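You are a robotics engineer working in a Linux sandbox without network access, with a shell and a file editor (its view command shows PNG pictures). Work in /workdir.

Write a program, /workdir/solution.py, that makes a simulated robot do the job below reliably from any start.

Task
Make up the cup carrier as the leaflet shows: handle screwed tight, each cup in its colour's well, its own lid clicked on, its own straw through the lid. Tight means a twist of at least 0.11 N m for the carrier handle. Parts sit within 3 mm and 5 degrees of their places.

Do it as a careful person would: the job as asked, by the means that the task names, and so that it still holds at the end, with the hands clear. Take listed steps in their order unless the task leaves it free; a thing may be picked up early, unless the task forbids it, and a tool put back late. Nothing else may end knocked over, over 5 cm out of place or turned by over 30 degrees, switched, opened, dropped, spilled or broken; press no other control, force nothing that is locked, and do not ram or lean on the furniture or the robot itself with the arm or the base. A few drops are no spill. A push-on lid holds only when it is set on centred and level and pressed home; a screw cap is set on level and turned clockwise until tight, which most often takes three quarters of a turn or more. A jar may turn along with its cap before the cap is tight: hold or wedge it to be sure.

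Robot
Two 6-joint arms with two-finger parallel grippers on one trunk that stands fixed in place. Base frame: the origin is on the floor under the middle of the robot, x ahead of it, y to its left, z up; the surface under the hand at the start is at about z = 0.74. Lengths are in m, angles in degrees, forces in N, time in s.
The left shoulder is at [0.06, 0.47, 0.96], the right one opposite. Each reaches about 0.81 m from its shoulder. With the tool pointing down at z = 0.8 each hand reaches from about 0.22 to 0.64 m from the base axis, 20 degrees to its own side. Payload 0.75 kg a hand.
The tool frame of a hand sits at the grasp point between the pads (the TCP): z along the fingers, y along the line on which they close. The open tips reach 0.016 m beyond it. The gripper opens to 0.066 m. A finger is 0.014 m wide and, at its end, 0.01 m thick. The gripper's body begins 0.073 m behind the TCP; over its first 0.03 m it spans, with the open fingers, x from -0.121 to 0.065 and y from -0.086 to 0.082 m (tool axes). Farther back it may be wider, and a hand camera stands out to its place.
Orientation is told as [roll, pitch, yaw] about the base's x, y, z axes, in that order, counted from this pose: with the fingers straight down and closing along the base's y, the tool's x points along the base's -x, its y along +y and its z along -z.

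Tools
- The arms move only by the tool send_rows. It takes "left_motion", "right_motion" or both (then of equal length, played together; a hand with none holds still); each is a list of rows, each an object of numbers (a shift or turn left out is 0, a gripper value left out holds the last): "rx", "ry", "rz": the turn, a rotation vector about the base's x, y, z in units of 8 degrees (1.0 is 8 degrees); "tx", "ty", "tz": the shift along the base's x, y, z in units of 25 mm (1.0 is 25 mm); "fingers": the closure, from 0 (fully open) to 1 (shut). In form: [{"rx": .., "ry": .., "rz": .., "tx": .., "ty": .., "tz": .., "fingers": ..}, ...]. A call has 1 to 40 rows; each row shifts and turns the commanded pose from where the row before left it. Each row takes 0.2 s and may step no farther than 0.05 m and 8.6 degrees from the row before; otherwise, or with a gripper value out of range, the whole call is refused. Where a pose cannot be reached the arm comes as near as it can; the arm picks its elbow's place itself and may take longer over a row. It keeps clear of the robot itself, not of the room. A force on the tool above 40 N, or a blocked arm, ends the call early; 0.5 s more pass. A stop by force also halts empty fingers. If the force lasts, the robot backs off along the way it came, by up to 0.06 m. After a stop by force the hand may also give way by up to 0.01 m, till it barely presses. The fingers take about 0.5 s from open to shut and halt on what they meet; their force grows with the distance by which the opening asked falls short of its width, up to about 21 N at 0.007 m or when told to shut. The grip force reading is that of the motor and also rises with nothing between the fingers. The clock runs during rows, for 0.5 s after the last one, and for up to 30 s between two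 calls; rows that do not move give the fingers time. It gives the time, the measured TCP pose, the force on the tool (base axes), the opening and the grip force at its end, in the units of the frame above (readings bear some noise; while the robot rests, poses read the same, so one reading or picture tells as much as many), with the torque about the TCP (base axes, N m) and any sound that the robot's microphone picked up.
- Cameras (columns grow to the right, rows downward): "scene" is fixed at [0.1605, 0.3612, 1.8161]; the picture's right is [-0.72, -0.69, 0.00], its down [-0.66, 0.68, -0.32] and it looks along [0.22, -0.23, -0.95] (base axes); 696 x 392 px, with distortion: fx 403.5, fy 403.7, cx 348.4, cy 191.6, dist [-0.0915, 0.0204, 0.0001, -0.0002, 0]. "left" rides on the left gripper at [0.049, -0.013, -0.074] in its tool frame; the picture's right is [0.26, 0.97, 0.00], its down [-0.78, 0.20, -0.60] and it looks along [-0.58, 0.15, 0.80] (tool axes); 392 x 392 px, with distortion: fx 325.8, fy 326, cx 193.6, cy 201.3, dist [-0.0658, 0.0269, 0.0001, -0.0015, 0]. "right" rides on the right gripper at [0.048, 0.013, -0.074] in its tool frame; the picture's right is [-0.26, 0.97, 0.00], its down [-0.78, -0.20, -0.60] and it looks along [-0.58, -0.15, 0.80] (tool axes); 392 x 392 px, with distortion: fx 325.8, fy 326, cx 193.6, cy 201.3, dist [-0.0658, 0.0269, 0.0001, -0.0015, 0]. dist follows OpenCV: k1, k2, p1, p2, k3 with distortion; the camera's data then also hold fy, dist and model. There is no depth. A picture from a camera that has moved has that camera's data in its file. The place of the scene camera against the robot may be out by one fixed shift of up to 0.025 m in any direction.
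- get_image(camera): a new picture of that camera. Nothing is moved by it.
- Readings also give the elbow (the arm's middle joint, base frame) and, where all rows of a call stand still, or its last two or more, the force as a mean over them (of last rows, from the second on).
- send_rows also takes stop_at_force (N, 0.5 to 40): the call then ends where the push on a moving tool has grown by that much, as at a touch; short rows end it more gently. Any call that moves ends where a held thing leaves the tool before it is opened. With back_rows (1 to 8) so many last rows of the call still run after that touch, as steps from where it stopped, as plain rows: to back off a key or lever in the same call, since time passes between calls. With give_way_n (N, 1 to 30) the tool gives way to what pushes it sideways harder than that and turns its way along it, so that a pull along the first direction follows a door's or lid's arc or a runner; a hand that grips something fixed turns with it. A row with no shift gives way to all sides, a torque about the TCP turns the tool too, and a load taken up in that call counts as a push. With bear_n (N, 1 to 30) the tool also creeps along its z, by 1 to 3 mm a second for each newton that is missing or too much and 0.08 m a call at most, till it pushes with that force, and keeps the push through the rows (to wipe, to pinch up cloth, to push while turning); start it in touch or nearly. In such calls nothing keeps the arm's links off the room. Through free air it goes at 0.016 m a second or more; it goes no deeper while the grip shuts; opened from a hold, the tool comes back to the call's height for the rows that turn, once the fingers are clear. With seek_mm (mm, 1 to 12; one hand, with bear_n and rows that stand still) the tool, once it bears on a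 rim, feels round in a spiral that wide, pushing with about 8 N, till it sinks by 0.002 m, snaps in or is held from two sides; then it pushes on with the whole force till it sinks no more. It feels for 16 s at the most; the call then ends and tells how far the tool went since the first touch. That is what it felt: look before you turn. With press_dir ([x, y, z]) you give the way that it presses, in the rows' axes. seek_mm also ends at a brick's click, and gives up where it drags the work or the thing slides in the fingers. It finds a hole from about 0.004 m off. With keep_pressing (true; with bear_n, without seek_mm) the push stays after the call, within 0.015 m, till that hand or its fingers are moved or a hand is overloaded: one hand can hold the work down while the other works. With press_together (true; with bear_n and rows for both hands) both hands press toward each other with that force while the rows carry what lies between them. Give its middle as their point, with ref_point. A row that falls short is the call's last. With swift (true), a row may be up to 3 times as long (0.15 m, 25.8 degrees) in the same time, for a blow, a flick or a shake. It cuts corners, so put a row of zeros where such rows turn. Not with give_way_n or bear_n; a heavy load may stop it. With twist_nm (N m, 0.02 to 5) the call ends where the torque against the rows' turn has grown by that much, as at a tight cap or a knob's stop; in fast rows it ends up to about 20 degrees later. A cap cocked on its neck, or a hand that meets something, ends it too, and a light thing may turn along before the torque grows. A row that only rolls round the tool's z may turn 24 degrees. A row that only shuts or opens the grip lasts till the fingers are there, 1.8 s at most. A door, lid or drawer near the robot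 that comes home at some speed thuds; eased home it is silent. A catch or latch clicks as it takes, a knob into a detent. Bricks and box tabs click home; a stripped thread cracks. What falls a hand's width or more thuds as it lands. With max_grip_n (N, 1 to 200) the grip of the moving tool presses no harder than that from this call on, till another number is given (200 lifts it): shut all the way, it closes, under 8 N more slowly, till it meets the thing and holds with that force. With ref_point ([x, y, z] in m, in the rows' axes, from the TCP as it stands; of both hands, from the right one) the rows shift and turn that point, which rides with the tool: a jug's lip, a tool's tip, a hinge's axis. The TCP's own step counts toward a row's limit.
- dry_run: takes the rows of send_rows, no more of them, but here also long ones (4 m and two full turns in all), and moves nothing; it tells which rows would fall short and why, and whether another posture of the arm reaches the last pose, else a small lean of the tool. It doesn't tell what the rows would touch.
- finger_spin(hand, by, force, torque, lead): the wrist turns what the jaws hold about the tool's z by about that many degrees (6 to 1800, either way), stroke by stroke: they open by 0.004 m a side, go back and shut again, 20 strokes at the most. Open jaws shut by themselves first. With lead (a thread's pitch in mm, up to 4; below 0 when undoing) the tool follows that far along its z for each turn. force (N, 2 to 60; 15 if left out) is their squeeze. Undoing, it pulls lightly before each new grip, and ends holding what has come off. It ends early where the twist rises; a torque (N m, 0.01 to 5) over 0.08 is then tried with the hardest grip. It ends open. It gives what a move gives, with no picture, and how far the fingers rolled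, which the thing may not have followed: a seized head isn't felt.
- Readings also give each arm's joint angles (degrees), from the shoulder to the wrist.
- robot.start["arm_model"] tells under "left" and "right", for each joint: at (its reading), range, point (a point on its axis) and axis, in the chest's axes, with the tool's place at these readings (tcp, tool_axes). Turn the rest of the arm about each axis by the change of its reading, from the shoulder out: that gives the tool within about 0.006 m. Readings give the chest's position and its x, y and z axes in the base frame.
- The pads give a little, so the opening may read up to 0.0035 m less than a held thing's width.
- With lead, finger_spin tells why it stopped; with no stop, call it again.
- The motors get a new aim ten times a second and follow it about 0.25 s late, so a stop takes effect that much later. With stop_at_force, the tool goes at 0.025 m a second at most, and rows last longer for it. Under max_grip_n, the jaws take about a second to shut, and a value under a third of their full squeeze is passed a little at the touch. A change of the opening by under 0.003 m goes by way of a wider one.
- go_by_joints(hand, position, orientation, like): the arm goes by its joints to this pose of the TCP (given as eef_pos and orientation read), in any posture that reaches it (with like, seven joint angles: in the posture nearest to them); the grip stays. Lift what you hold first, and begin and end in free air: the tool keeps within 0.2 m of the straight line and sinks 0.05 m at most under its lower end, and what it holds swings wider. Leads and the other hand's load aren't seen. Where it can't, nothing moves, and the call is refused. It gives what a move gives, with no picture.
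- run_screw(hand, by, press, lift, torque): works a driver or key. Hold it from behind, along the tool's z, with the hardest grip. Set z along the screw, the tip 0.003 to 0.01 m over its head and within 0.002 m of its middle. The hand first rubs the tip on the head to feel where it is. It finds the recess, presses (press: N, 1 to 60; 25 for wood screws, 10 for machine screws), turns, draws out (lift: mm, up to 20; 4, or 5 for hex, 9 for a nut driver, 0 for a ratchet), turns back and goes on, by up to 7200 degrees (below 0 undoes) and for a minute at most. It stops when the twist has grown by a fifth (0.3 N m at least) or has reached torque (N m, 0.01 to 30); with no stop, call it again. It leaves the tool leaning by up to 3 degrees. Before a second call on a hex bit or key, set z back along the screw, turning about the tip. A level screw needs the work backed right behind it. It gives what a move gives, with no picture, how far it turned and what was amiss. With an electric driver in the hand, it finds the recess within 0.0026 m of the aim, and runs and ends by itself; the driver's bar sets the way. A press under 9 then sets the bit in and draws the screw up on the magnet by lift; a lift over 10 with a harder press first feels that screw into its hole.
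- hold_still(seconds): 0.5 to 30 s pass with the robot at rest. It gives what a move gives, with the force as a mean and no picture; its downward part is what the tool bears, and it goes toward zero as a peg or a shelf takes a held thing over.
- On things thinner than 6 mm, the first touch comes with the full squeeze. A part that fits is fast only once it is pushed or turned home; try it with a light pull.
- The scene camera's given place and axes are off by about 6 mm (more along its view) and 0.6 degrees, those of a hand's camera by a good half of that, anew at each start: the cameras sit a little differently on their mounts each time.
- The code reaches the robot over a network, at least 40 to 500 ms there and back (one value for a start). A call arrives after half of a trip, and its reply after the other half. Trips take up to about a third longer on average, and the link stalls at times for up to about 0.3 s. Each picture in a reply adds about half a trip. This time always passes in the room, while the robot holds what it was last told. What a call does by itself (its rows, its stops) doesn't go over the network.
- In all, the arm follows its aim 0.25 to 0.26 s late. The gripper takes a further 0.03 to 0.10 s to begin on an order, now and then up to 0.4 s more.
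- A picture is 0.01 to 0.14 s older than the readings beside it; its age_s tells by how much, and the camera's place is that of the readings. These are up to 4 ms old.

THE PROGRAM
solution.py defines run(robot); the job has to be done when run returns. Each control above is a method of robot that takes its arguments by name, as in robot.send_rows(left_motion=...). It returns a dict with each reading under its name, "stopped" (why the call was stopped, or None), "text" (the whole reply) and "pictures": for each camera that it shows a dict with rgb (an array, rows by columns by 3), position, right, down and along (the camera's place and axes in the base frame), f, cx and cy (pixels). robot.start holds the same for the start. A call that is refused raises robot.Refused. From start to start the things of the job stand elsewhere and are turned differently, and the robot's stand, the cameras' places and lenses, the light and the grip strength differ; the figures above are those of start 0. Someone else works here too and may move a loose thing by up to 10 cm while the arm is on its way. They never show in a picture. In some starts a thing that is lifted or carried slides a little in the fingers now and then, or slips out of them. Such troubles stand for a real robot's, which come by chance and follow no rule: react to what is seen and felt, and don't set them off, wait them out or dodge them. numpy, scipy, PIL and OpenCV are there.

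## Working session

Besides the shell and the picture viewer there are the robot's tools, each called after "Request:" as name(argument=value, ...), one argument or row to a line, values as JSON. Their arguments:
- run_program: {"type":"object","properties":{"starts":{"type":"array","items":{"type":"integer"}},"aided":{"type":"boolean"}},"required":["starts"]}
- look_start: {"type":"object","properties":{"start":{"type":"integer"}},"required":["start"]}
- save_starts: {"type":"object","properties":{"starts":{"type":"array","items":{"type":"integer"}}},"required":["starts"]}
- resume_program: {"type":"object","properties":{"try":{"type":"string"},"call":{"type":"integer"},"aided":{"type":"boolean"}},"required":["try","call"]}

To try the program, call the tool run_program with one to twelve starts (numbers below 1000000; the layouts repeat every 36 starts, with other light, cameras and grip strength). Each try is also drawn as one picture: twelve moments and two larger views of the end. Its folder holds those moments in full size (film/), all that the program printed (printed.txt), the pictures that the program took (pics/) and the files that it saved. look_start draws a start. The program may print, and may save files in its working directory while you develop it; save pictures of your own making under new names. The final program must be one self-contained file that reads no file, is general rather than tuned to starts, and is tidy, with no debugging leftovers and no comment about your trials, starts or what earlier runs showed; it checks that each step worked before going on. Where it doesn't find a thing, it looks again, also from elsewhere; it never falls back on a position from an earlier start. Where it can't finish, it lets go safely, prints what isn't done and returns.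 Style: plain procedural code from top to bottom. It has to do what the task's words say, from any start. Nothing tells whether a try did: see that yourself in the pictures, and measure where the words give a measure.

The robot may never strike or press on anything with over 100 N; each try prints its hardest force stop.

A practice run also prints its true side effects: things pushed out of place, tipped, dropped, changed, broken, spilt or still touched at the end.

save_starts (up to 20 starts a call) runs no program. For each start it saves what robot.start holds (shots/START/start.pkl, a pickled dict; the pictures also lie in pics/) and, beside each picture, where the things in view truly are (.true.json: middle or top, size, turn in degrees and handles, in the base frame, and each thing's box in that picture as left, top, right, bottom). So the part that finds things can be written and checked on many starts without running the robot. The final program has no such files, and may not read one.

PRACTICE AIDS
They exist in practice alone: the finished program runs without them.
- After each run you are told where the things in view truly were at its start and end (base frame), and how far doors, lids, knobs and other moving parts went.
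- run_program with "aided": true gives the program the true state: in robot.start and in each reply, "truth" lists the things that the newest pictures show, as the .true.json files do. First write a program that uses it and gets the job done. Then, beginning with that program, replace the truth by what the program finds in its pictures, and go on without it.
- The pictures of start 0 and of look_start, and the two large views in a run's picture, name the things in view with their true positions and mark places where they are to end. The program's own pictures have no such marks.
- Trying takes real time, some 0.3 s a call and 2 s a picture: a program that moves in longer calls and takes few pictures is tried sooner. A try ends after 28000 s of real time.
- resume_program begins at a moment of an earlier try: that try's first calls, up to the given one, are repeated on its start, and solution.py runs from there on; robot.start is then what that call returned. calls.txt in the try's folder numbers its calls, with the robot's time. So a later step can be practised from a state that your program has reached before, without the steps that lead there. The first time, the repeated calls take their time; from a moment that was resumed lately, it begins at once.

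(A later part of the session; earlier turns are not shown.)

View /workdir/v/scenes0.png

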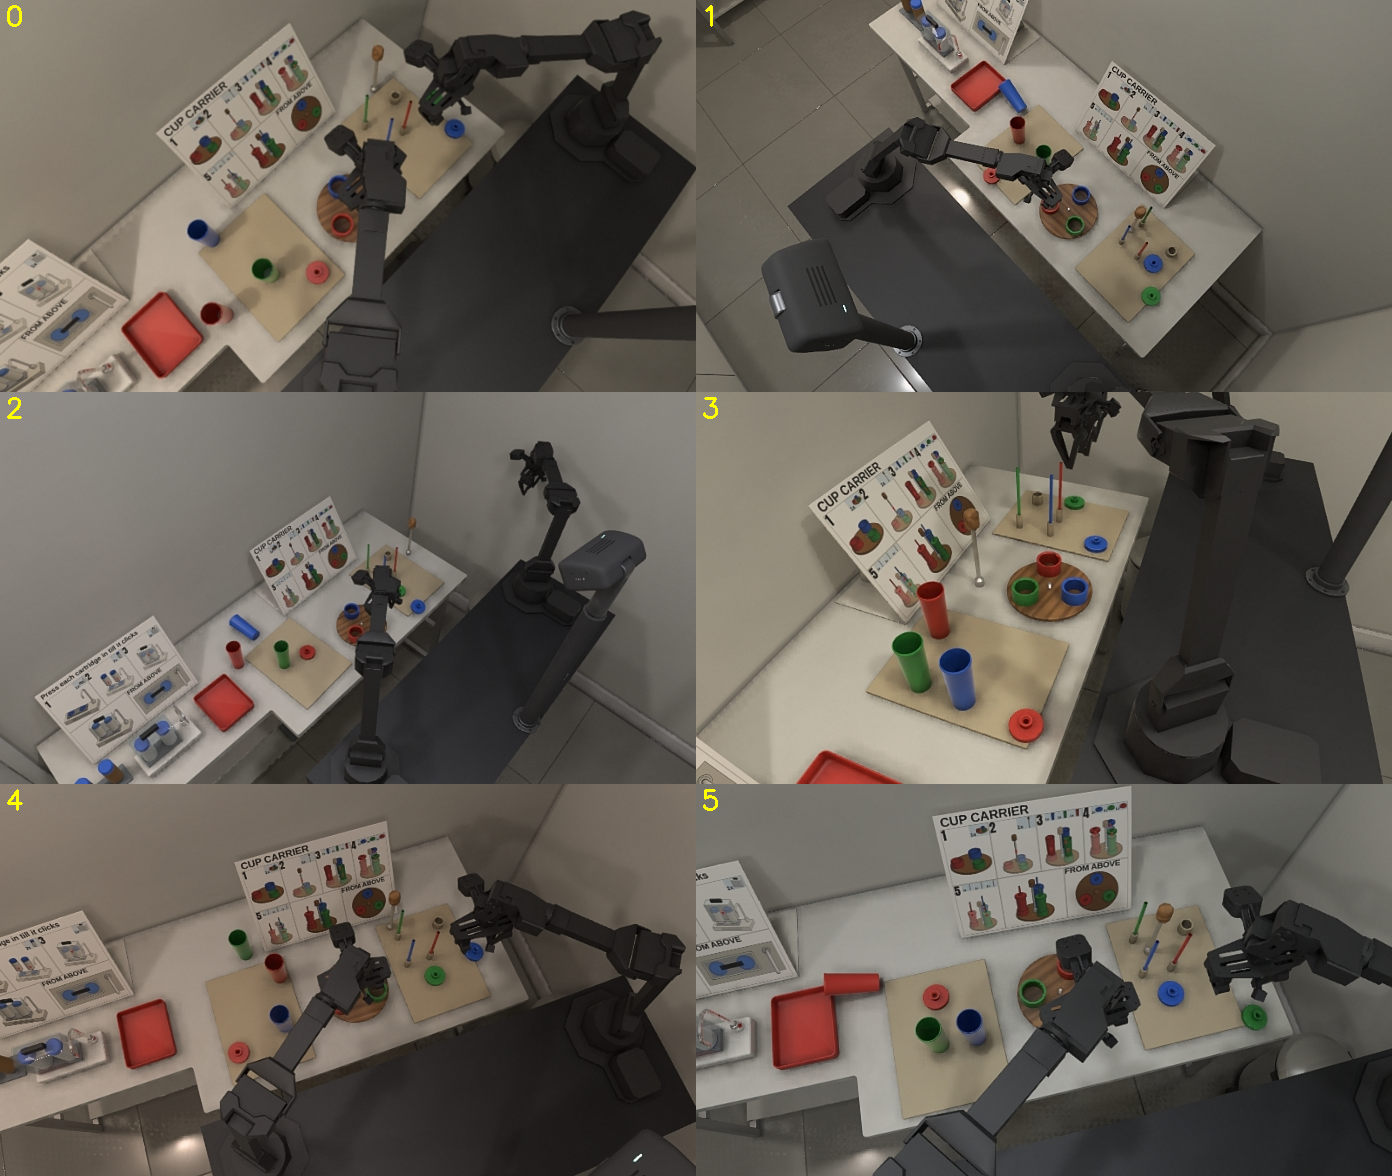

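View /workdir/v/scenes2.png

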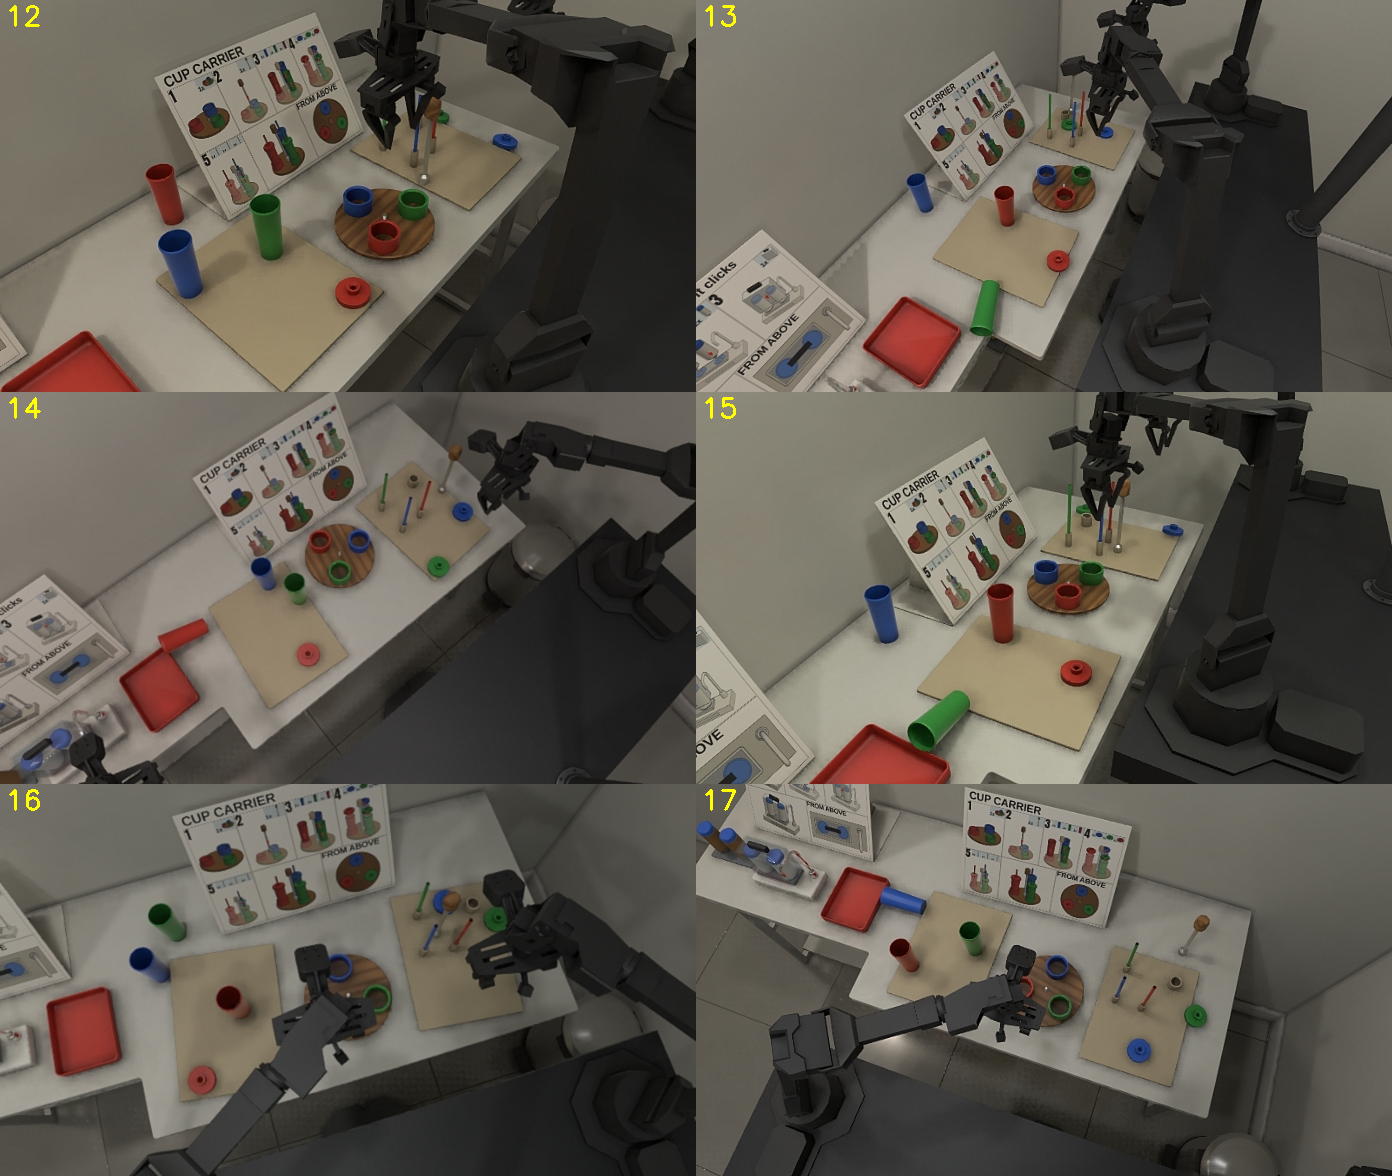

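View /workdir/v/scenes1.png

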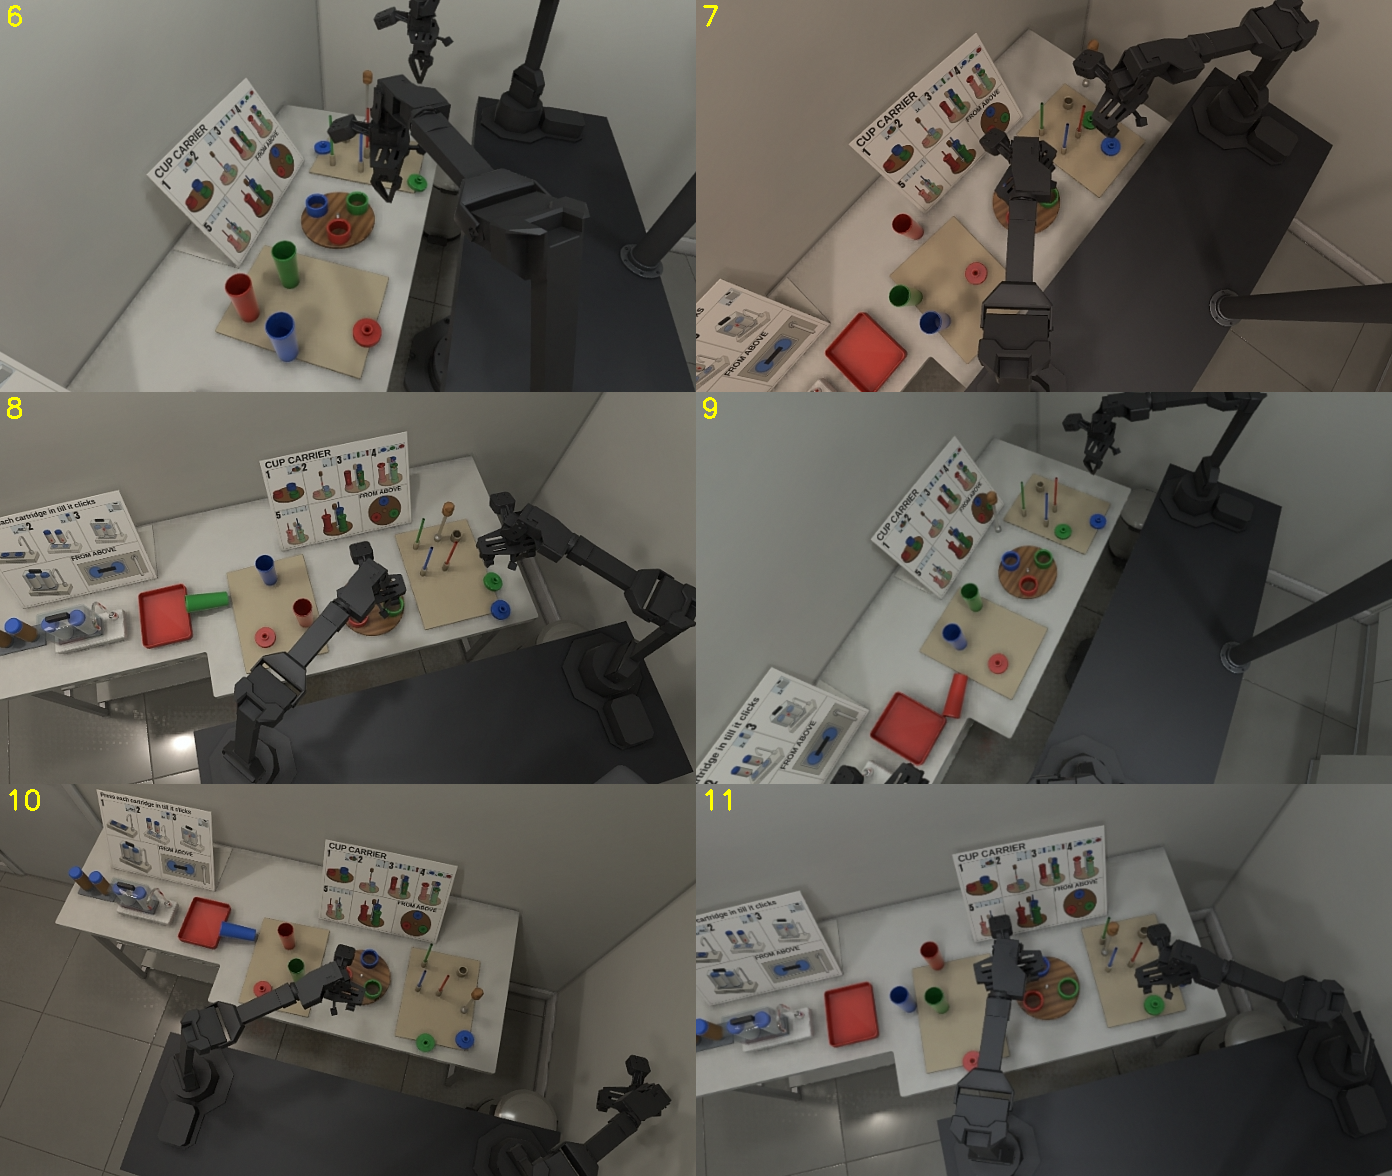

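View /workdir/v/scenes3.png

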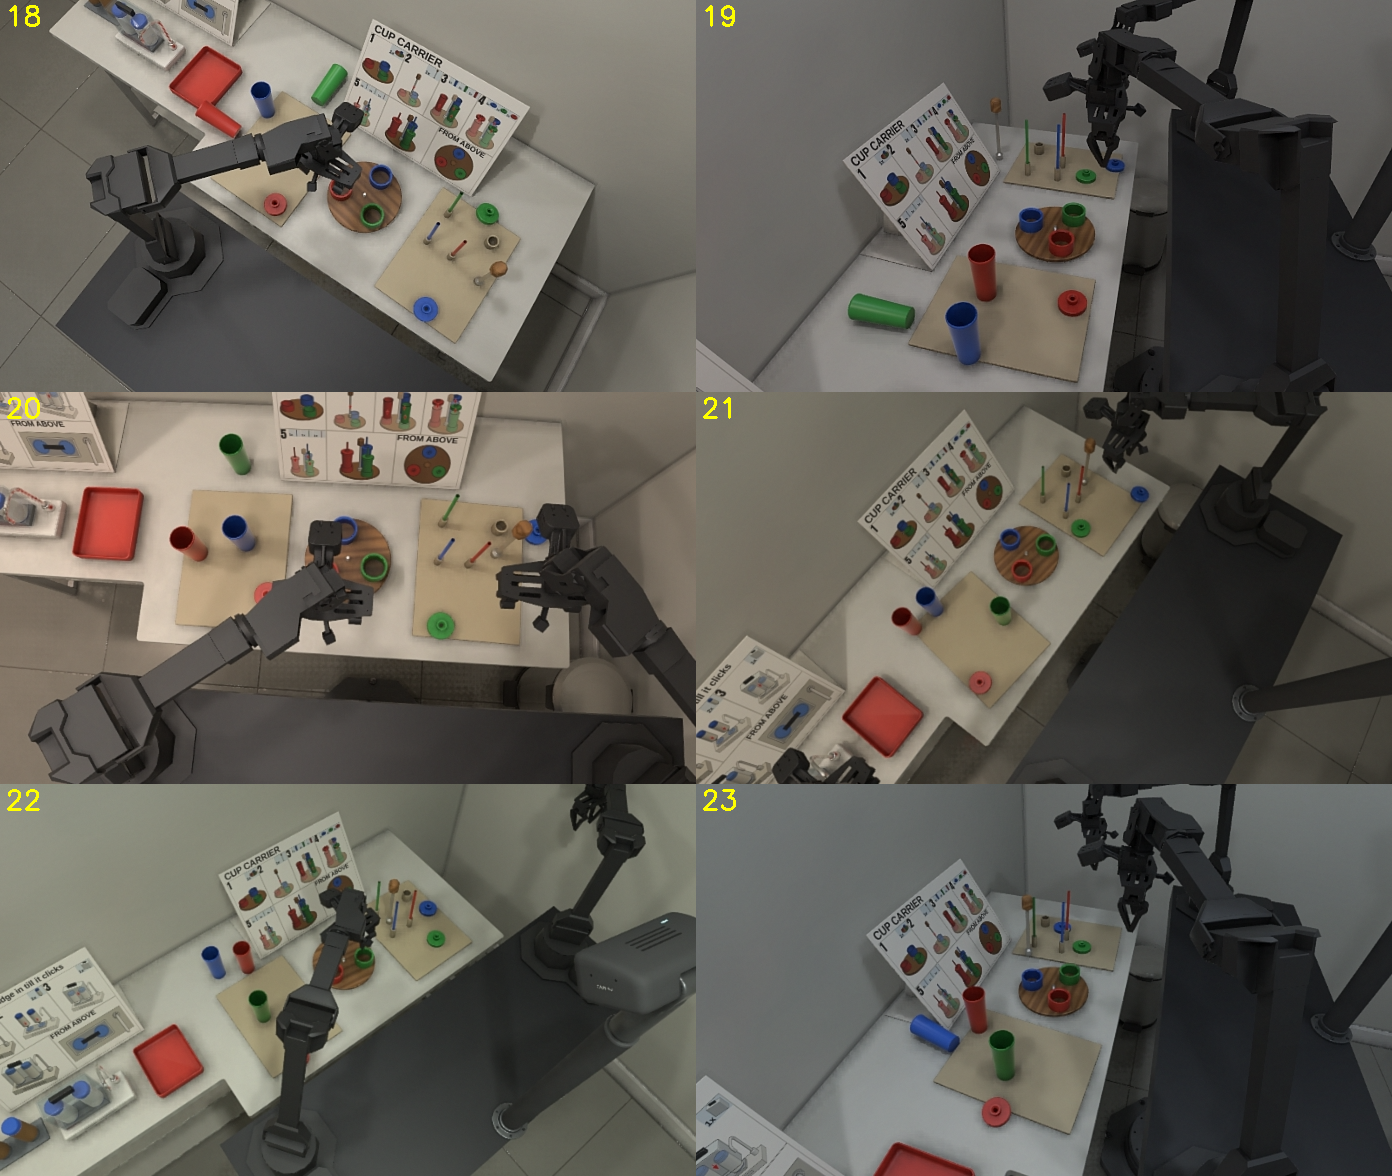

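View /workdir/v/scenes4.png

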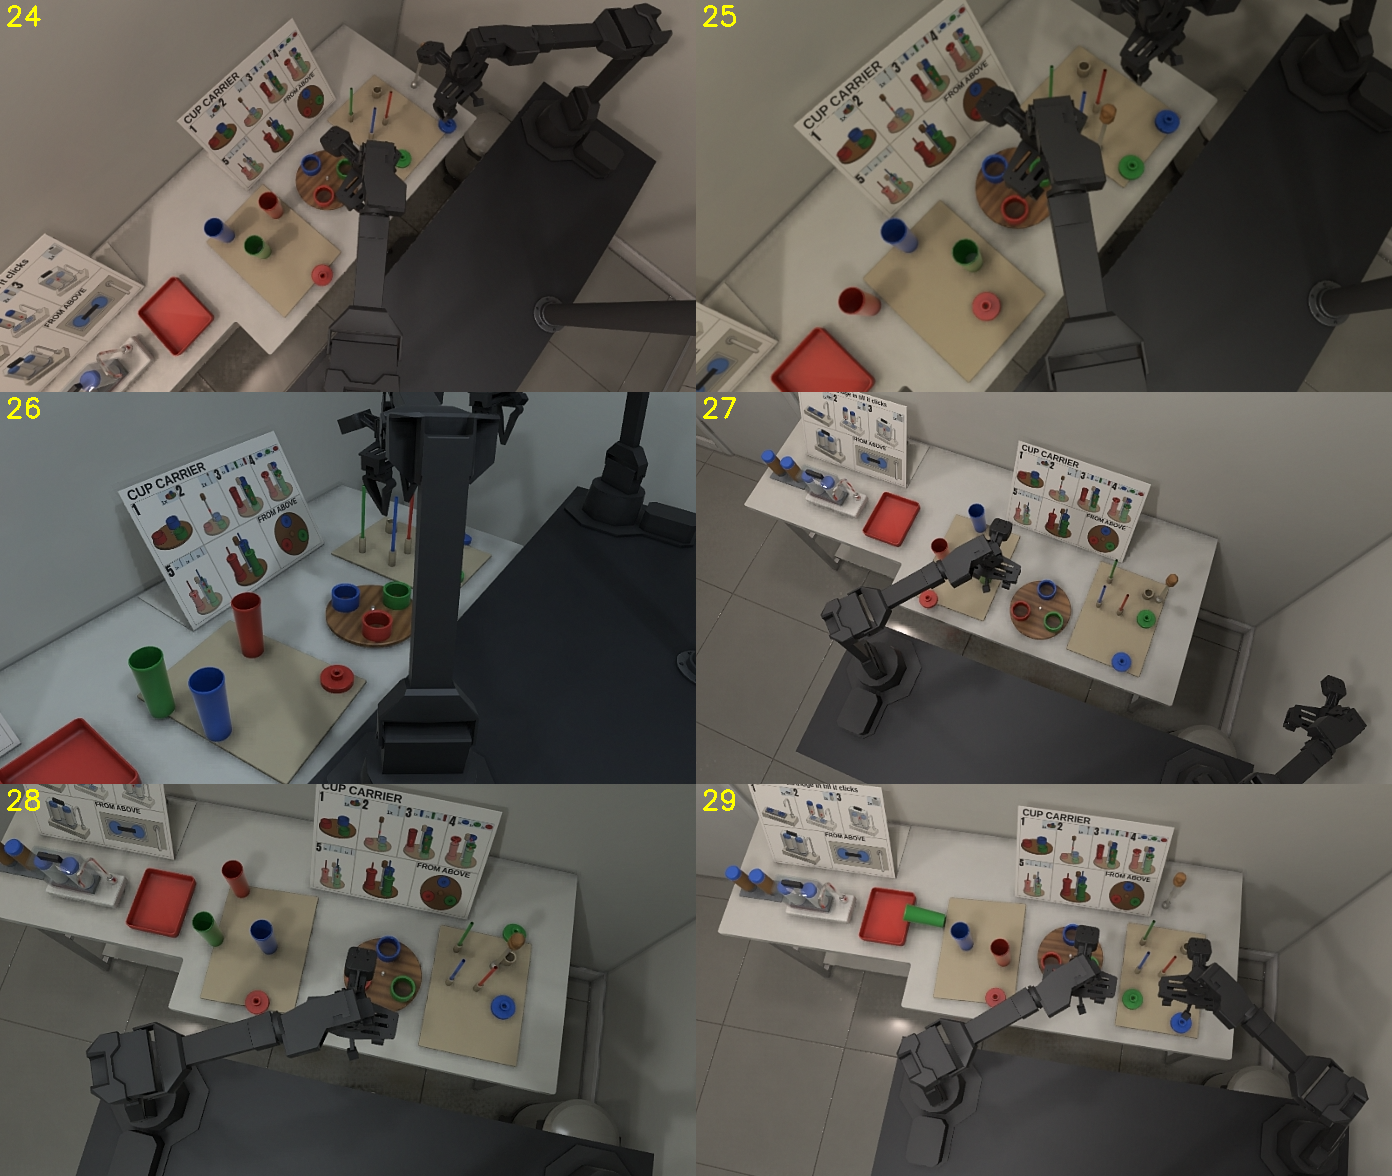

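View /workdir/v/scenes5.png

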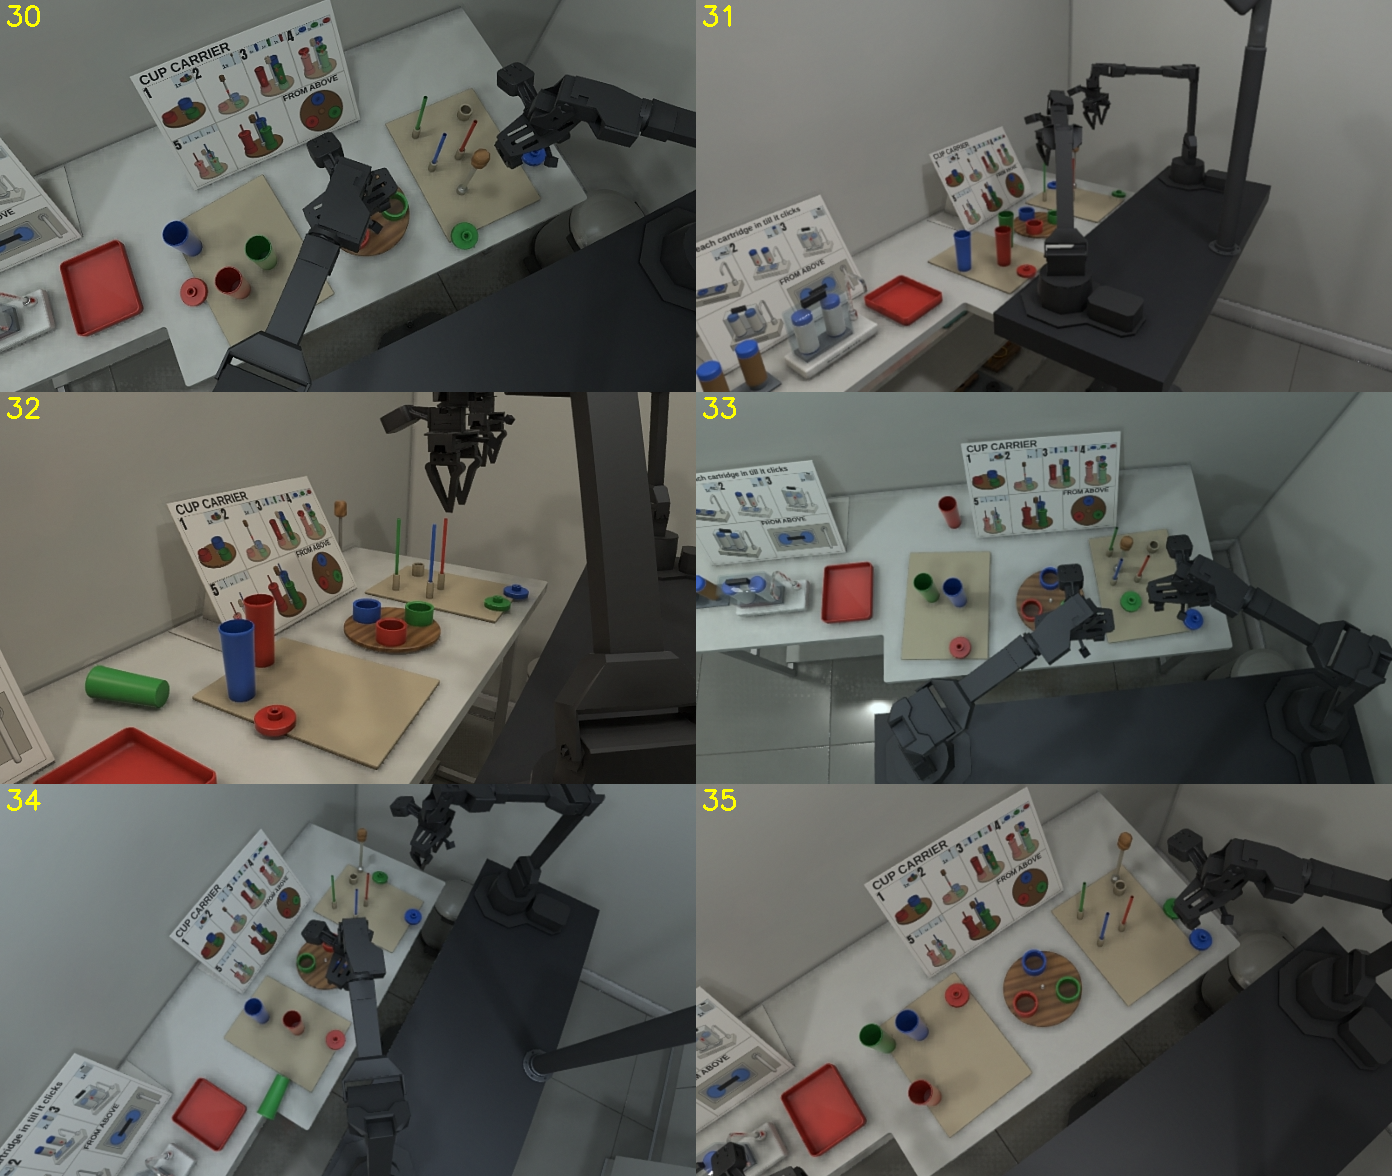

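```bash
cd /workdir; python3 - <<'E'
import json,pickle,numpy as np
def allthings(s):
    out=[]
    for c in ['scene','left','right']:
        d=json.load(open(f'shots/{s}/pics/000_{c}.true.json'))
        L=[v for v in d.values() if isinstance(v,list)][0]
        for t in L:
            if not any(o['name']==t['name'] and o['centre']==t['centre'] for o in out): out.append(t)
    return out
f=lambda t:'(%d,%d,%d%s)'%(t['centre'][0]*1000,t['centre'][1]*1000,t['centre'][2]*1000,(' t%d y%d'%(t['tilt'],t['yaw']) if t['tilt']>2 else ''))
for s in range(40):
    L=allthings(s)
    g=lambda n:''.join(f(t) for t in L if t['name']==n)
    print(s,'C',g('cup carrier'),[t['yaw'] for t in L if t['name']=='cup carrier'],'H',g('carrier handle'),'cups',g('juice cup'),'lids',g('cup lid'),'S',''.join(f(t) for t in L if t['name']=='cup straw')[:14])
E
```

```text
0 C (381,134,763) [-100.0] H (597,-181,840) cups (411,566,799)(402,413,807)(584,463,807) lids (320,324,759)(450,-285,755 t8 y115)(334,-248,759) S (435,-130,835)
1 C (436,-14,763) [-86.0] H (538,-203,848) cups (496,297,807)(487,161,807)(587,428,777 t73 y-174) lids (332,256,759)(425,-397,759)(507,-331,759) S (485,-280,835)
2 C (468,41,763) [-98.0] H (582,-383,840) cups (676,476,799)(552,362,807)(773,365,763 t88 y100) lids (526,272,759)(471,-183,759)(362,-174,759 t16 y-120) S (535,-230,835)
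3 C (363,138,763) [81.0] H (523,171,840) cups (530,338,807)(499,463,807)(407,466,807) lids (284,474,759)(417,-227,759)(307,-57,759) S (431,-129,835)
4 C (414,110,763) [-89.0] H (566,-57,848) cups (525,302,807)(632,378,799)(380,330,807) lids (347,474,759)(375,-123,759)(407,-263,757 t13 y96) S (435,-130,835)
5 C (486,134,763) [116.0] H (541,-93,848) cups (605,588,778 t71 y1)(430,419,807)(428,337,807) lids (539,410,759)(328,-280,755 t9 y125)(425,-110,759) S (485,-130,835)
6 C (491,-9,763) [-99.0] H (535,-463,840) cups (587,306,807)(536,204,807)(476,359,807) lids (335,275,759)(312,-201,759 t16 y10)(629,-281,759) S (485,-280,835)
7 C (374,80,763) [-104.0] H (478,-349,840) cups (560,346,799)(436,476,807)(337,473,807) lids (350,323,759)(385,-245,759)(284,-212,759) S (384,-179,835)
8 C (429,66,763) [-86.0] H (587,-190,848) cups (425,264,807)(542,531,777 t72 y-167)(578,340,807) lids (402,386,759)(407,-309,758 t15 y77)(317,-300,756 t10 y-14) S (485,-180,835)
9 C (460,-20,763) [-90.0] H (630,-123,840) cups (460,426,763 t88 y-159)(552,160,807)(533,288,807) lids (399,291,759)(420,-210,759)(327,-304,759) S (485,-280,835)
10 C (529,82,763) [-101.0] H (499,-273,848) cups (582,350,807)(472,282,807)(572,529,777 t73 y-54) lids (402,388,759)(360,-171,758 t15 y-6)(402,-293,759) S (535,-180,835)
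11 C (480,237,763) [-83.0] H (546,39,848) cups (631,537,807)(496,548,807)(524,641,799) lids (318,490,759)(353,-55,759)(417,-163,756 t11 y71) S (490,-25,835)(
12 C (429,232,763) [-84.0] H (441,79,848) cups (758,491,799)(536,428,807)(577,578,807) lids (362,406,759)(561,-165,756 t11 y-51)(378,-175,755 t8 y151) S (490,-25,835)(
13 C (435,86,763) [-94.0] H (577,-291,848) cups (522,276,807)(431,523,763 t88 y-154)(768,337,799) lids (338,332,759)(548,-209,759)(414,-226,759) S (491,-177,835)
14 C (588,27,763) [172.0] H (561,-340,848) cups (655,483,778 t72 y-173)(558,190,807)(644,229,807) lids (420,264,759)(388,-160,759)(469,-336,759) S (539,-229,835)
15 C (444,172,763) [-96.0] H (396,-36,848) cups (491,388,807)(462,633,778 t72 y-172)(711,491,799) lids (314,418,759)(561,-213,756 t10 y-120)(292,-208,757 t11 y-29) S (434,-69,835)(
16 C (447,-19,763) [-87.0] H (531,-253,848) cups (485,215,807)(704,316,799)(619,371,799) lids (360,329,759)(522,-400,759)(596,-300,759) S (486,-278,835)
17 C (504,67,763) [-98.0] H (728,-247,840) cups (456,430,807)(554,284,807)(619,524,763 t88 y-176) lids (371,259,759)(561,-321,756 t11 y79)(427,-204,759) S (535,-180,835)
18 C (442,193,763) [-99.0] H (411,-163,848) cups (399,635,778 t72 y-26)(657,453,763 t88 y-78)(502,553,807) lids (295,372,759)(579,-99,758 t15 y-27)(281,-88,759) S (426,-74,835)(
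19 C (439,13,763) [-94.0] H (690,-291,840) cups (533,234,807)(709,342,763 t88 y-88)(514,375,807) lids (357,217,759)(407,-240,759)(332,-320,759) S (485,-280,835)
20 C (483,96,763) [-79.0] H (518,-237,848) cups (479,436,807)(697,362,799)(509,330,807) lids (389,268,759)(346,-116,759)(577,-334,751) S (488,-175,835)
21 C (506,-34,763) [-94.0] H (507,-349,848) cups (627,332,807)(440,162,807)(613,254,807) lids (382,340,759)(422,-201,759)(338,-418,756 t11 y8) S (485,-280,835)
22 C (452,22,763) [-96.0] H (484,-187,848) cups (614,272,799)(443,320,807)(653,353,799) lids (341,-262,759)(447,-322,759) S (435,-230,835)
23 C (460,-20,763) [-90.0] H (581,-155,848) cups (597,167,807)(484,271,807)(683,231,764 t88 y84) lids (466,367,756 t11 y-165)(430,-234,759)(518,-322,759) S (489,-267,835)
24 C (493,86,763) [-86.0] H (506,-363,840) cups (536,264,807)(479,371,807)(593,410,807) lids (309,308,759 t16 y103)(365,-116,759)(328,-312,756 t10 y-174) S (485,-180,835)
25 C (452,189,763) [-85.0] H (368,1,848) cups (519,592,799)(413,382,807)(550,443,807) lids (329,434,759)(281,-13,759)(284,-165,759) S (435,-80,835)(
26 C (365,119,763) [-78.0] H (423,-169,848) cups (479,346,807)(496,539,807)(388,510,807) lids (307,309,759)(300,-101,759)(362,-271,756 t11 y-40) S (435,-130,835)
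27 C (414,120,763) [-88.0] H (578,-224,848) cups (464,473,807)(451,325,807)(616,414,807) lids (319,468,759)(502,-204,759)(343,-173,759) S (492,-118,835)
28 C (469,54,763) [-90.0] H (552,-215,848) cups (615,462,807)(469,491,807)(479,350,807) lids (331,339,759)(650,-255,756 t11 y173)(451,-251,759) S (485,-180,835)
29 C (497,191,763) [-87.0] H (710,-73,840) cups (456,386,807)(544,642,779 t70 y-25)(487,505,807) lids (338,386,759)(398,-5,759)(351,-151,759) S (485,-80,835)(
30 C (452,73,763) [-77.0] H (409,-146,848) cups (409,384,807)(444,310,807)(539,448,807) lids (445,479,756 t11 y-177)(312,-100,759 t16 y-75)(420,-347,751) S (485,-180,835)
31 C (431,21,763) [-101.0] H (494,-347,848) cups (376,299,807)(433,209,807)(459,388,807) lids (288,305,759)(304,-383,755 t8 y-11)(571,-312,759) S (435,-230,835)
32 C (483,-14,763) [-95.0] H (755,-245,840) cups (610,231,807)(712,428,763 t88 y-70)(568,328,807) lids (479,356,759)(335,-246,759)(317,-343,759) S (485,-280,835)
33 C (452,134,763) [-95.0] H (531,-68,848) cups (734,397,799)(503,467,807)(481,390,807) lids (344,394,759)(428,-92,759)(359,-259,757 t13 y96) S (492,-120,835)
34 C (490,-10,763) [73.0] H (569,-391,848) cups (450,225,807)(400,425,763 t88 y7)(564,249,807) lids (331,198,759)(489,-398,758 t15 y9)(312,-304,759) S (480,-268,835)
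35 C (476,26,763) [-107.0] H (606,-307,848) cups (412,386,807)(579,411,807)(560,330,807) lids (583,207,759)(448,-380,755 t9 y17)(342,-377,755 t9 y102) S (485,-230,835)
36 C (381,134,763) [-100.0] H (597,-181,840) cups (411,566,799)(402,413,807)(584,463,807) lids (320,324,759)(450,-285,755 t8 y115)(334,-248,759) S (435,-130,835)
37 C (436,-14,763) [-86.0] H (538,-203,848) cups (496,297,807)(487,161,807)(587,428,777 t73 y-174) lids (332,256,759)(425,-397,759)(507,-331,759) S (485,-280,835)
38 C (468,41,763) [-98.0] H (582,-383,840) cups (676,476,799)(552,362,807)(772,366,763 t88 y100) lids (526,272,759)(471,-183,759)(362,-174,759 t16 y-120) S (535,-230,835)
39 C (363,138,763) [81.0] H (523,171,840) cups (530,338,807)(499,463,807)(407,466,807) lids (284,474,759)(417,-227,759)(307,-57,759) S (431,-129,835)
```

```bash
cd /workdir; pip list 2>/dev/null | head -40; which gcc g++ cc; cat > kin.py <<'E'
import numpy as np
from scipy.spatial.transform import Rotation as Rot
def rot(axis,a):
    c,s=np.cos(a),np.sin(a)
    if axis==0: return np.array([[1,0,0],[0,c,-s],[0,s,c]])
    if axis==1: return np.array([[c,0,s],[0,1,0],[-s,0,c]])
    return np.array([[c,-s,0],[s,c,0],[0,0,1]])
R0=np.diag([-1.,1,-1])
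def ori2R(o): return Rot.from_euler('xyz',o,degrees=True).as_matrix()@R0
def qof(r,h):
    a=np.radians(r[h+'_joint angles']); s=-1 if h=='left' else 1
    return np.array([s*a[0],a[1],a[3],s*a[4],a[5],s*a[6]])
def fk(h,q,L=0.1997):
    p=np.array([0.06,0.47 if h=='left' else -0.47,0.96])
    R=rot(2,q[0])@rot(1,q[1]); p=p+R@[0.06,0,0.3]
    R=R@rot(1,q[2]); p=p+R@[0,0,0.3]
    R=R@rot(2,q[3])@rot(1,q[4])@rot(2,q[5]); p=p+R@[0,0,L]
    return p,R
if __name__=='__main__':
    import pickle
    for s in range(8):
        st=pickle.load(open(f'shots/{s}/start.pkl','rb'))
        for h in ['left','right']:
            a=st['arm_model'][h]['at']
            p,R=fk(h,qof({h+'_joint angles':a},h))
            c=st['pictures'][h]
            Rr=ori2R(st[h+'_orientation'])
            Rc=np.array([c['right'],c['down'],c['along']]).T
            print(s,h,((p-st[h+'_eef_pos'])*1000).round(1),Rot.from_matrix(R@Rr.T).as_rotvec(degrees=True).round(2),(R.T@(c['position']-st[h+'_eef_pos'])*1000).round(1),(R.T@Rc).T.round(3).ravel(),c['f'],c['cx'],c['cy'],c['dist'][:2])
E
python3 kin.py
```

```text
0 left [ 0.2 -0.2  0. ] [ 0.05  0.05 -0.06] [ 49.1 -12.3 -74.6] [ 0.257  0.967  0.001 -0.774  0.206 -0.599 -0.579  0.153  0.801] 325.8 193.6 201.3 [-0.0658  0.0269]
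0 right [ 0.3  0.3 -0.2] [-0.02  0.09  0.05] [ 48.2  12.8 -74.6] [-0.257  0.966 -0.001 -0.774 -0.207 -0.599 -0.579 -0.153  0.801] 325.8 193.6 201.3 [-0.0658  0.0269]
1 left [ 0.1 -0.4 -0.1] [ 0.06  0.09 -0.02] [ 48.9 -12.6 -74.5] [ 0.257  0.966 -0.    -0.776  0.206 -0.596 -0.576  0.153  0.803] 325.8 193.6 201.3 [-0.0658  0.0269]
1 right [ 0.3 -0.3  0. ] [-0.03  0.01  0.04] [ 48.3  12.9 -74.9] [-0.257  0.967 -0.    -0.776 -0.206 -0.596 -0.576 -0.153  0.803] 325.8 193.6 201.3 [-0.0658  0.0269]
2 left [ 0.  -0.5 -0.3] [ 0.02  0.07 -0.07] [ 49.  -12.7 -74.1] [ 0.258  0.966 -0.    -0.774  0.206 -0.599 -0.579  0.155  0.801] 325.8 193.6 201.3 [-0.0658  0.0269]
2 right [ 0.2 -0.3  0.2] [-0.03 -0.    0.04] [ 48.4  13.  -74.6] [-0.256  0.967 -0.001 -0.774 -0.206 -0.599 -0.579 -0.152  0.801] 325.8 193.6 201.3 [-0.0658  0.0269]
3 left [ 0.3 -0.3  0.1] [ 0.    0.03 -0.01] [ 48.7 -12.3 -74.6] [ 0.255  0.967  0.002 -0.774  0.206 -0.599 -0.579  0.152  0.801] 325.8 193.6 201.3 [-0.0658  0.0269]
3 right [-0.1  0.3 -0.2] [0.04 0.08 0.08] [ 49.   12.8 -74.6] [-0.258  0.966  0.    -0.774 -0.206 -0.599 -0.579 -0.155  0.801] 325.8 193.6 201.3 [-0.0658  0.0269]
4 left [ 0.3 -0.2 -0. ] [ 0.03  0.08 -0.04] [ 48.  -12.4 -74.5] [ 0.257  0.966 -0.001 -0.775  0.206 -0.597 -0.577  0.154  0.802] 325.8 193.6 201.3 [-0.0658  0.0269]
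4 right [ 0.1  0.5 -0.1] [0.02 0.08 0.07] [ 48.9  12.9 -74.9] [-0.257  0.966 -0.    -0.775 -0.206 -0.597 -0.577 -0.153  0.802] 325.8 193.6 201.3 [-0.0658  0.0269]
5 left [ 0.1 -0.3 -0.1] [ 0.01  0.01 -0.05] [ 48.7 -12.3 -74.4] [ 0.254  0.967  0.    -0.776  0.204 -0.597 -0.577  0.151  0.803] 325.8 193.6 201.3 [-0.0658  0.0269]
5 right [ 0.2  0.3 -0.2] [ 0.05  0.08 -0.  ] [ 49.   13.  -74.1] [-0.259  0.966  0.001 -0.775 -0.207 -0.597 -0.576 -0.155  0.802] 325.8 193.6 201.3 [-0.0658  0.0269]
6 left [ 0.1 -0.6 -0.3] [-0.05  0.07 -0.05] [ 48.3 -12.7 -74.2] [ 0.258  0.966 -0.001 -0.776  0.207 -0.596 -0.575  0.155  0.803] 325.8 193.6 201.3 [-0.0658  0.0269]
6 right [0.2 0.2 0. ] [-0.04  0.02  0.03] [ 48.6  12.6 -74.8] [-0.255  0.967  0.    -0.777 -0.205 -0.596 -0.576 -0.152  0.803] 325.8 193.6 201.3 [-0.0658  0.0269]
7 left [ 0.2 -0.3 -0. ] [-0.03  0.05 -0.04] [ 48.8 -13.5 -74.4] [ 0.256  0.967  0.    -0.775  0.205 -0.598 -0.578  0.153  0.802] 325.8 193.6 201.3 [-0.0658  0.0269]
7 right [ 0.   0.2 -0.1] [-0.04  0.08  0.04] [ 48.9  12.8 -74.7] [-0.257  0.966 -0.001 -0.775 -0.207 -0.598 -0.578 -0.153  0.802] 325.8 193.6 201.3 [-0.0658  0.0269]which: no gcc in (/usr/local/sbin:/usr/local/bin:/usr/sbin:/usr/bin:/sbin:/bin)
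which: no g++ in (/usr/local/sbin:/usr/local/bin:/usr/sbin:/usr/bin:/sbin:/bin)
which: no cc in (/usr/local/sbin:/usr/local/bin:/usr/sbin:/usr/bin:/sbin:/bin)
```

```bash
cd /workdir; mkdir -p exp; cat > exp/base.py <<'E'
import numpy as np, pickle, time, os
from scipy.spatial.transform import Rotation as Rot
def rot(axis,a):
    c,s=np.cos(a),np.sin(a)
    if axis==0: return np.array([[1,0,0],[0,c,-s],[0,s,c]])
    if axis==1: return np.array([[c,0,s],[0,1,0],[-s,0,c]])
    return np.array([[c,-s,0],[s,c,0],[0,0,1]])
R0=np.diag([-1.,1,-1])
D=np.radians
def ori2R(o): return Rot.from_euler('xyz',o,degrees=True).as_matrix()@R0
def R2ori(R): return list(Rot.from_matrix(R@R0).as_euler('xyz',degrees=True))
def qof(r,h):
    a=np.radians(r[h+'_joint angles']); s=-1 if h=='left' else 1
    return np.array([s*a[0],a[1],a[3],s*a[4],a[5],s*a[6]])
def fk(h,q,L=0.1997):
    p=np.array([0.06,0.47 if h=='left' else -0.47,0.96])
    R=rot(2,q[0])@rot(1,q[1]); p=p+R@[0.06,0,0.3]
    R=R@rot(1,q[2]); p=p+R@[0,0,0.3]
    R=R@rot(2,q[3])@rot(1,q[4])@rot(2,q[5]); p=p+R@[0,0,L]
    return p,R
def toolR(az,tilt,roll):
    return rot(2,D(az))@rot(1,D(180-tilt))@rot(2,D(roll))
LOG=[]; CMD={}; ST={}
def call(robot,name,**k):
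    t=time.time(); r=getattr(robot,name)(**k); dt=time.time()-t
    LOG.append((name,k,r))
    if 'left_eef_pos' in r: ST['r']=r
    print(len(LOG),name,'real %.1f'%dt,'t',r.get('time_s'),list(r.get('pictures',{})),r.get('stopped'))
    return r
def init(robot):
    ST['r']=robot.start; LOG.append(('start',{},robot.start))
    for h in ('left','right'): CMD[h]=(np.array(robot.start[h+'_eef_pos']),ori2R(robot.start[h+'_orientation']))
def rows_to(h,p,R,n):
    p0,Ra=CMD[h]; d=(np.array(p)-p0)/n/0.025; w=Rot.from_matrix(R@Ra.T).as_rotvec(degrees=True)/n/8
    CMD[h]=(np.array(p,float),R)
    return [dict(tx=d[0],ty=d[1],tz=d[2],rx=w[0],ry=w[1],rz=w[2]) for _ in range(n)]
def go(robot,step=0.03,fingers=None,extra={},**t):
    n=1
    for h,(p,R) in t.items():
        n=max(n,int(np.ceil(np.linalg.norm(np.array(p)-CMD[h][0])/step)),int(np.ceil(np.degrees(Rot.from_matrix(R@CMD[h][1].T).magnitude())/7)))
    k={h+'_motion':rows_to(h,p,R,n) for h,(p,R) in t.items()}
    if fingers is not None:
        for v in k.values():
            for row in v: row['fingers']=fingers
    r=call(robot,'send_rows',**k,**extra)
    for h in t:
        print('   ',h,'err mm',((np.array(r[h+'_eef_pos'])-CMD[h][0])*1000).round(1),'deg',Rot.from_matrix(ori2R(r[h+'_orientation'])@CMD[h][1].T).as_rotvec(degrees=True).round(1),'F',r[h+'_contact_force'],'T',r[h+'_torque'],'gap',r[h+'_finger_gap'],'q',r[h+'_joint angles'])
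    return r
def save(): pickle.dump(LOG,open('log.pkl','wb'))
E
cat > exp/e1.py <<'E'
def run(robot):
    print(os.getcwd(),os.listdir('.'),os.cpu_count(),[a for a in dir(robot) if not a.startswith('_')])
    init(robot)
    r=go(robot,left=([0.42,0.45,1.05],toolR(0,0,0)))
    print(r['text']); print(list(r))
    r=go(robot,left=([0.42,0.2,1.03],toolR(0,10,0)))
    r=call(robot,'get_image',camera='left'); print(r['text']); print(list(r))
    r=go(robot,left=([0.55,0.10,1.0],toolR(-10,30,0)))
    r=call(robot,'get_image',camera='left')
    r=go(robot,left=([0.55,-0.02,0.98],toolR(-20,30,0)))
    r=call(robot,'get_image',camera='left')
    r=call(robot,'hold_still',seconds=1); print(r['text'])
    r=go(robot,left=([0.36,0.25,1.1],toolR(-90,55,0)),right=([0.36,-0.05,1.05],toolR(0,0,0)))
    r=call(robot,'get_image',camera='left')
    r=go(robot,right=([0.36,-0.05,1.05],toolR(90,0,0)))
    r=call(robot,'get_image',camera='left')
    r=go(robot,right=([0.36,-0.05,1.05],toolR(90,0,0)),fingers=1)
    r=call(robot,'get_image',camera='left')
    r=call(robot,'get_image',camera='scene')
    r=call(robot,'dry_run',right_motion=[dict(tx=12)]); print(r)
    save()
E
cat exp/base.py exp/e1.py > solution.py
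```

```text
(no output)
```

Request:
run_program(
  starts=[9],
  aided=true,
)

```text
start 9: the program ran to its end; ended at 22 s after 16 calls; force stops 0; side effects: none; picture: runs/004_start9/film.png
truly, at the start (base frame, m): cup carrier middle [0.46, -0.02, 0.763], turned -90.0 degrees; juice cup middle [0.46, 0.426, 0.763], turned -159.0 degrees; cup straw middle [0.485, -0.28, 0.835], turned -90.0 degrees; juice cup middle [0.552, 0.16, 0.807], turned 155.0 degrees; cup straw middle [0.575, -0.215, 0.835], turned -90.0 degrees; juice cup middle [0.533, 0.288, 0.807], turned -34.0 degrees; cup straw middle [0.485, -0.21, 0.835], turned -90.0 degrees; carrier handle middle [0.63, -0.123, 0.84], turned -89.0 degrees; cup lid middle [0.399, 0.291, 0.759], turned -156.0 degrees; cup lid middle [0.42, -0.21, 0.759], turned -37.0 degrees; cup lid middle [0.327, -0.304, 0.759], turned 112.0 degrees; fresh cartridge middle [0.54, 0.768, 0.825], turned -90.0 degrees; lid board middle [0.475, -0.285, 0.764], turned -90.0 degrees; filter hood middle [0.54, 0.805, 0.839], turned -90.0 degrees; fresh cartridge middle [0.54, 0.842, 0.825], turned -90.0 degrees; scrap tray middle [0.535, 0.561, 0.755], turned -90.0 degrees
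truly, at the end (base frame, m): cup carrier middle [0.46, -0.02, 0.763], turned -90.0 degrees; juice cup middle [0.46, 0.426, 0.763], turned -159.0 degrees; cup straw middle [0.485, -0.28, 0.835], turned -90.0 degrees; juice cup middle [0.552, 0.16, 0.807], turned 155.0 degrees; cup straw middle [0.575, -0.215, 0.835], turned -90.0 degrees; juice cup middle [0.533, 0.288, 0.807], turned -34.0 degrees; cup straw middle [0.485, -0.21, 0.835], turned -90.0 degrees; carrier handle middle [0.63, -0.123, 0.84], turned -89.0 degrees; cup lid middle [0.399, 0.291, 0.759], turned -156.0 degrees; cup lid middle [0.42, -0.21, 0.759], turned -37.0 degrees; cup lid middle [0.327, -0.304, 0.759], turned 112.0 degrees; cup board middle [0.475, 0.245, 0.744], turned -90.0 degrees; lid board middle [0.475, -0.285, 0.764], turned -90.0 degrees
nd_rows real 0.7 t 20.4 [] None
    right err mm [ 0.3  1.7 -4.4] deg [-0.2  1.2 -0.3] F [0.2, -0.1, -0.2] T [0.04, -0.03, 0.02] gap 0.0001 q [54.2, 38.7, 0.0, 34.2, 0.9, 108.0, -35.3]
15 get_image real 1.0 t None ['left'] None
16 get_image real 0.9 t None ['scene'] None
17 dry_run real 0.4 t None [] None
{'stopped': None, 'text': 'right hand would fall short: row 1 (row 1: the arm is stretched; short by 0.276 m and 0.0 degrees; no clear posture reaches the last pose from here)', 'right hand would fall short': 'row 1 (row 1: the arm is stretched; short by 0.276 m and 0.0 degrees; no clear posture reaches the last pose from here)', 'truth': [{'name': 'cup carrier', 'centre': [0.46, -0.02, 0.763], 'size': [0.194, 0.194, 0.046], 'yaw': -90.0, 'tilt': 0, 'foot_top_z': [0.74, 0.786]}, {'name': 'juice cup', 'centre': [0.46, 0.426, 0.763], 'size': [0.052, 0.052, 0.118], 'yaw': -159.0, 'tilt': 88, 'foot_top_z': [0.725, 0.802]}, {'name': 'cup straw', 'centre':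 [0.485, -0.28, 0.835], 'size': [0.008, 0.008, 0.175], 'yaw': -90.0, 'tilt': 0, 'foot_top_z': [0.748, 0.923]}, {'name': 'juice cup', 'centre': [0.552, 0.16, 0.807], 'size': [0.052, 0.052, 0.118], 'yaw': 155.0, 'tilt': 0, 'foot_top_z': [0.748, 0.866]}, {'name': 'cup straw', 'centre': [0.575, -0.215, 0.835], 'size': [0.008, 0.008, 0.175], 'yaw': -90.0, 'tilt': 0, 'foot_top_z': [0.748, 0.923]}, {'name': 'juice cup', 'centre': [0.533, 0.288, 0.807], 'size': [0.052, 0.052, 0.118], 'yaw': -34.0, 'tilt': 0, 'foot_top_z': [0.748, 0.866]}, {'name': 'cup straw', 'centre': [0.485, -0.21, 0.835], 'size': [0.008, 0.008, 0.175], 'yaw': -90.0, 'tilt': 0, 'foot_top_z': [0.748, 0.923]}, {'name': 'carrier handle', 'centre': [0.63, -0.123, 0.84], 'size': [0.032, 0.032, 0.2], 'yaw': -89.0, 'tilt': 0, 'foot_top_z': [0.74, 0.94]}, {'name': 'cup lid', 'centre': [0.399, 0.291, 0.759], 'size': [0.059, 0.059, 0.022], 'yaw': -156.0, 'tilt': 0, 'foot_top_z': [0.748, 0.77]}, {'name': 'cup lid', 'centre': [0.42, -0.21, 0.759], 'size': [0.059, 0.059, 0.022], 'yaw': -37.0, 'tilt': 0, 'foot_top_z': [0.748, 0.77]}, {'name': 'cup lid', 'centre': [0.327, -0.304, 0.759], 'size': [0.059, 0.059, 0.022], 'yaw': 112.0, 'tilt': 0, 'foot_top_z': [0.748, 0.77]}, {'name': 'cup board', 'centre': [0.475, 0.245, 0.744], 'size': [0.24, 0.32, 0.008], 'yaw': -90.0, 'tilt': 0, 'foot_top_z': [0.74, 0.748]}, {'name': 'lid board', 'centre': [0.475, -0.285, 0.764], 'size': [0.24, 0.32, 0.048], 'yaw': -90.0, 'tilt': 0, 'foot_top_z': [0.74, 0.788]}], 'pictures': {}}
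```

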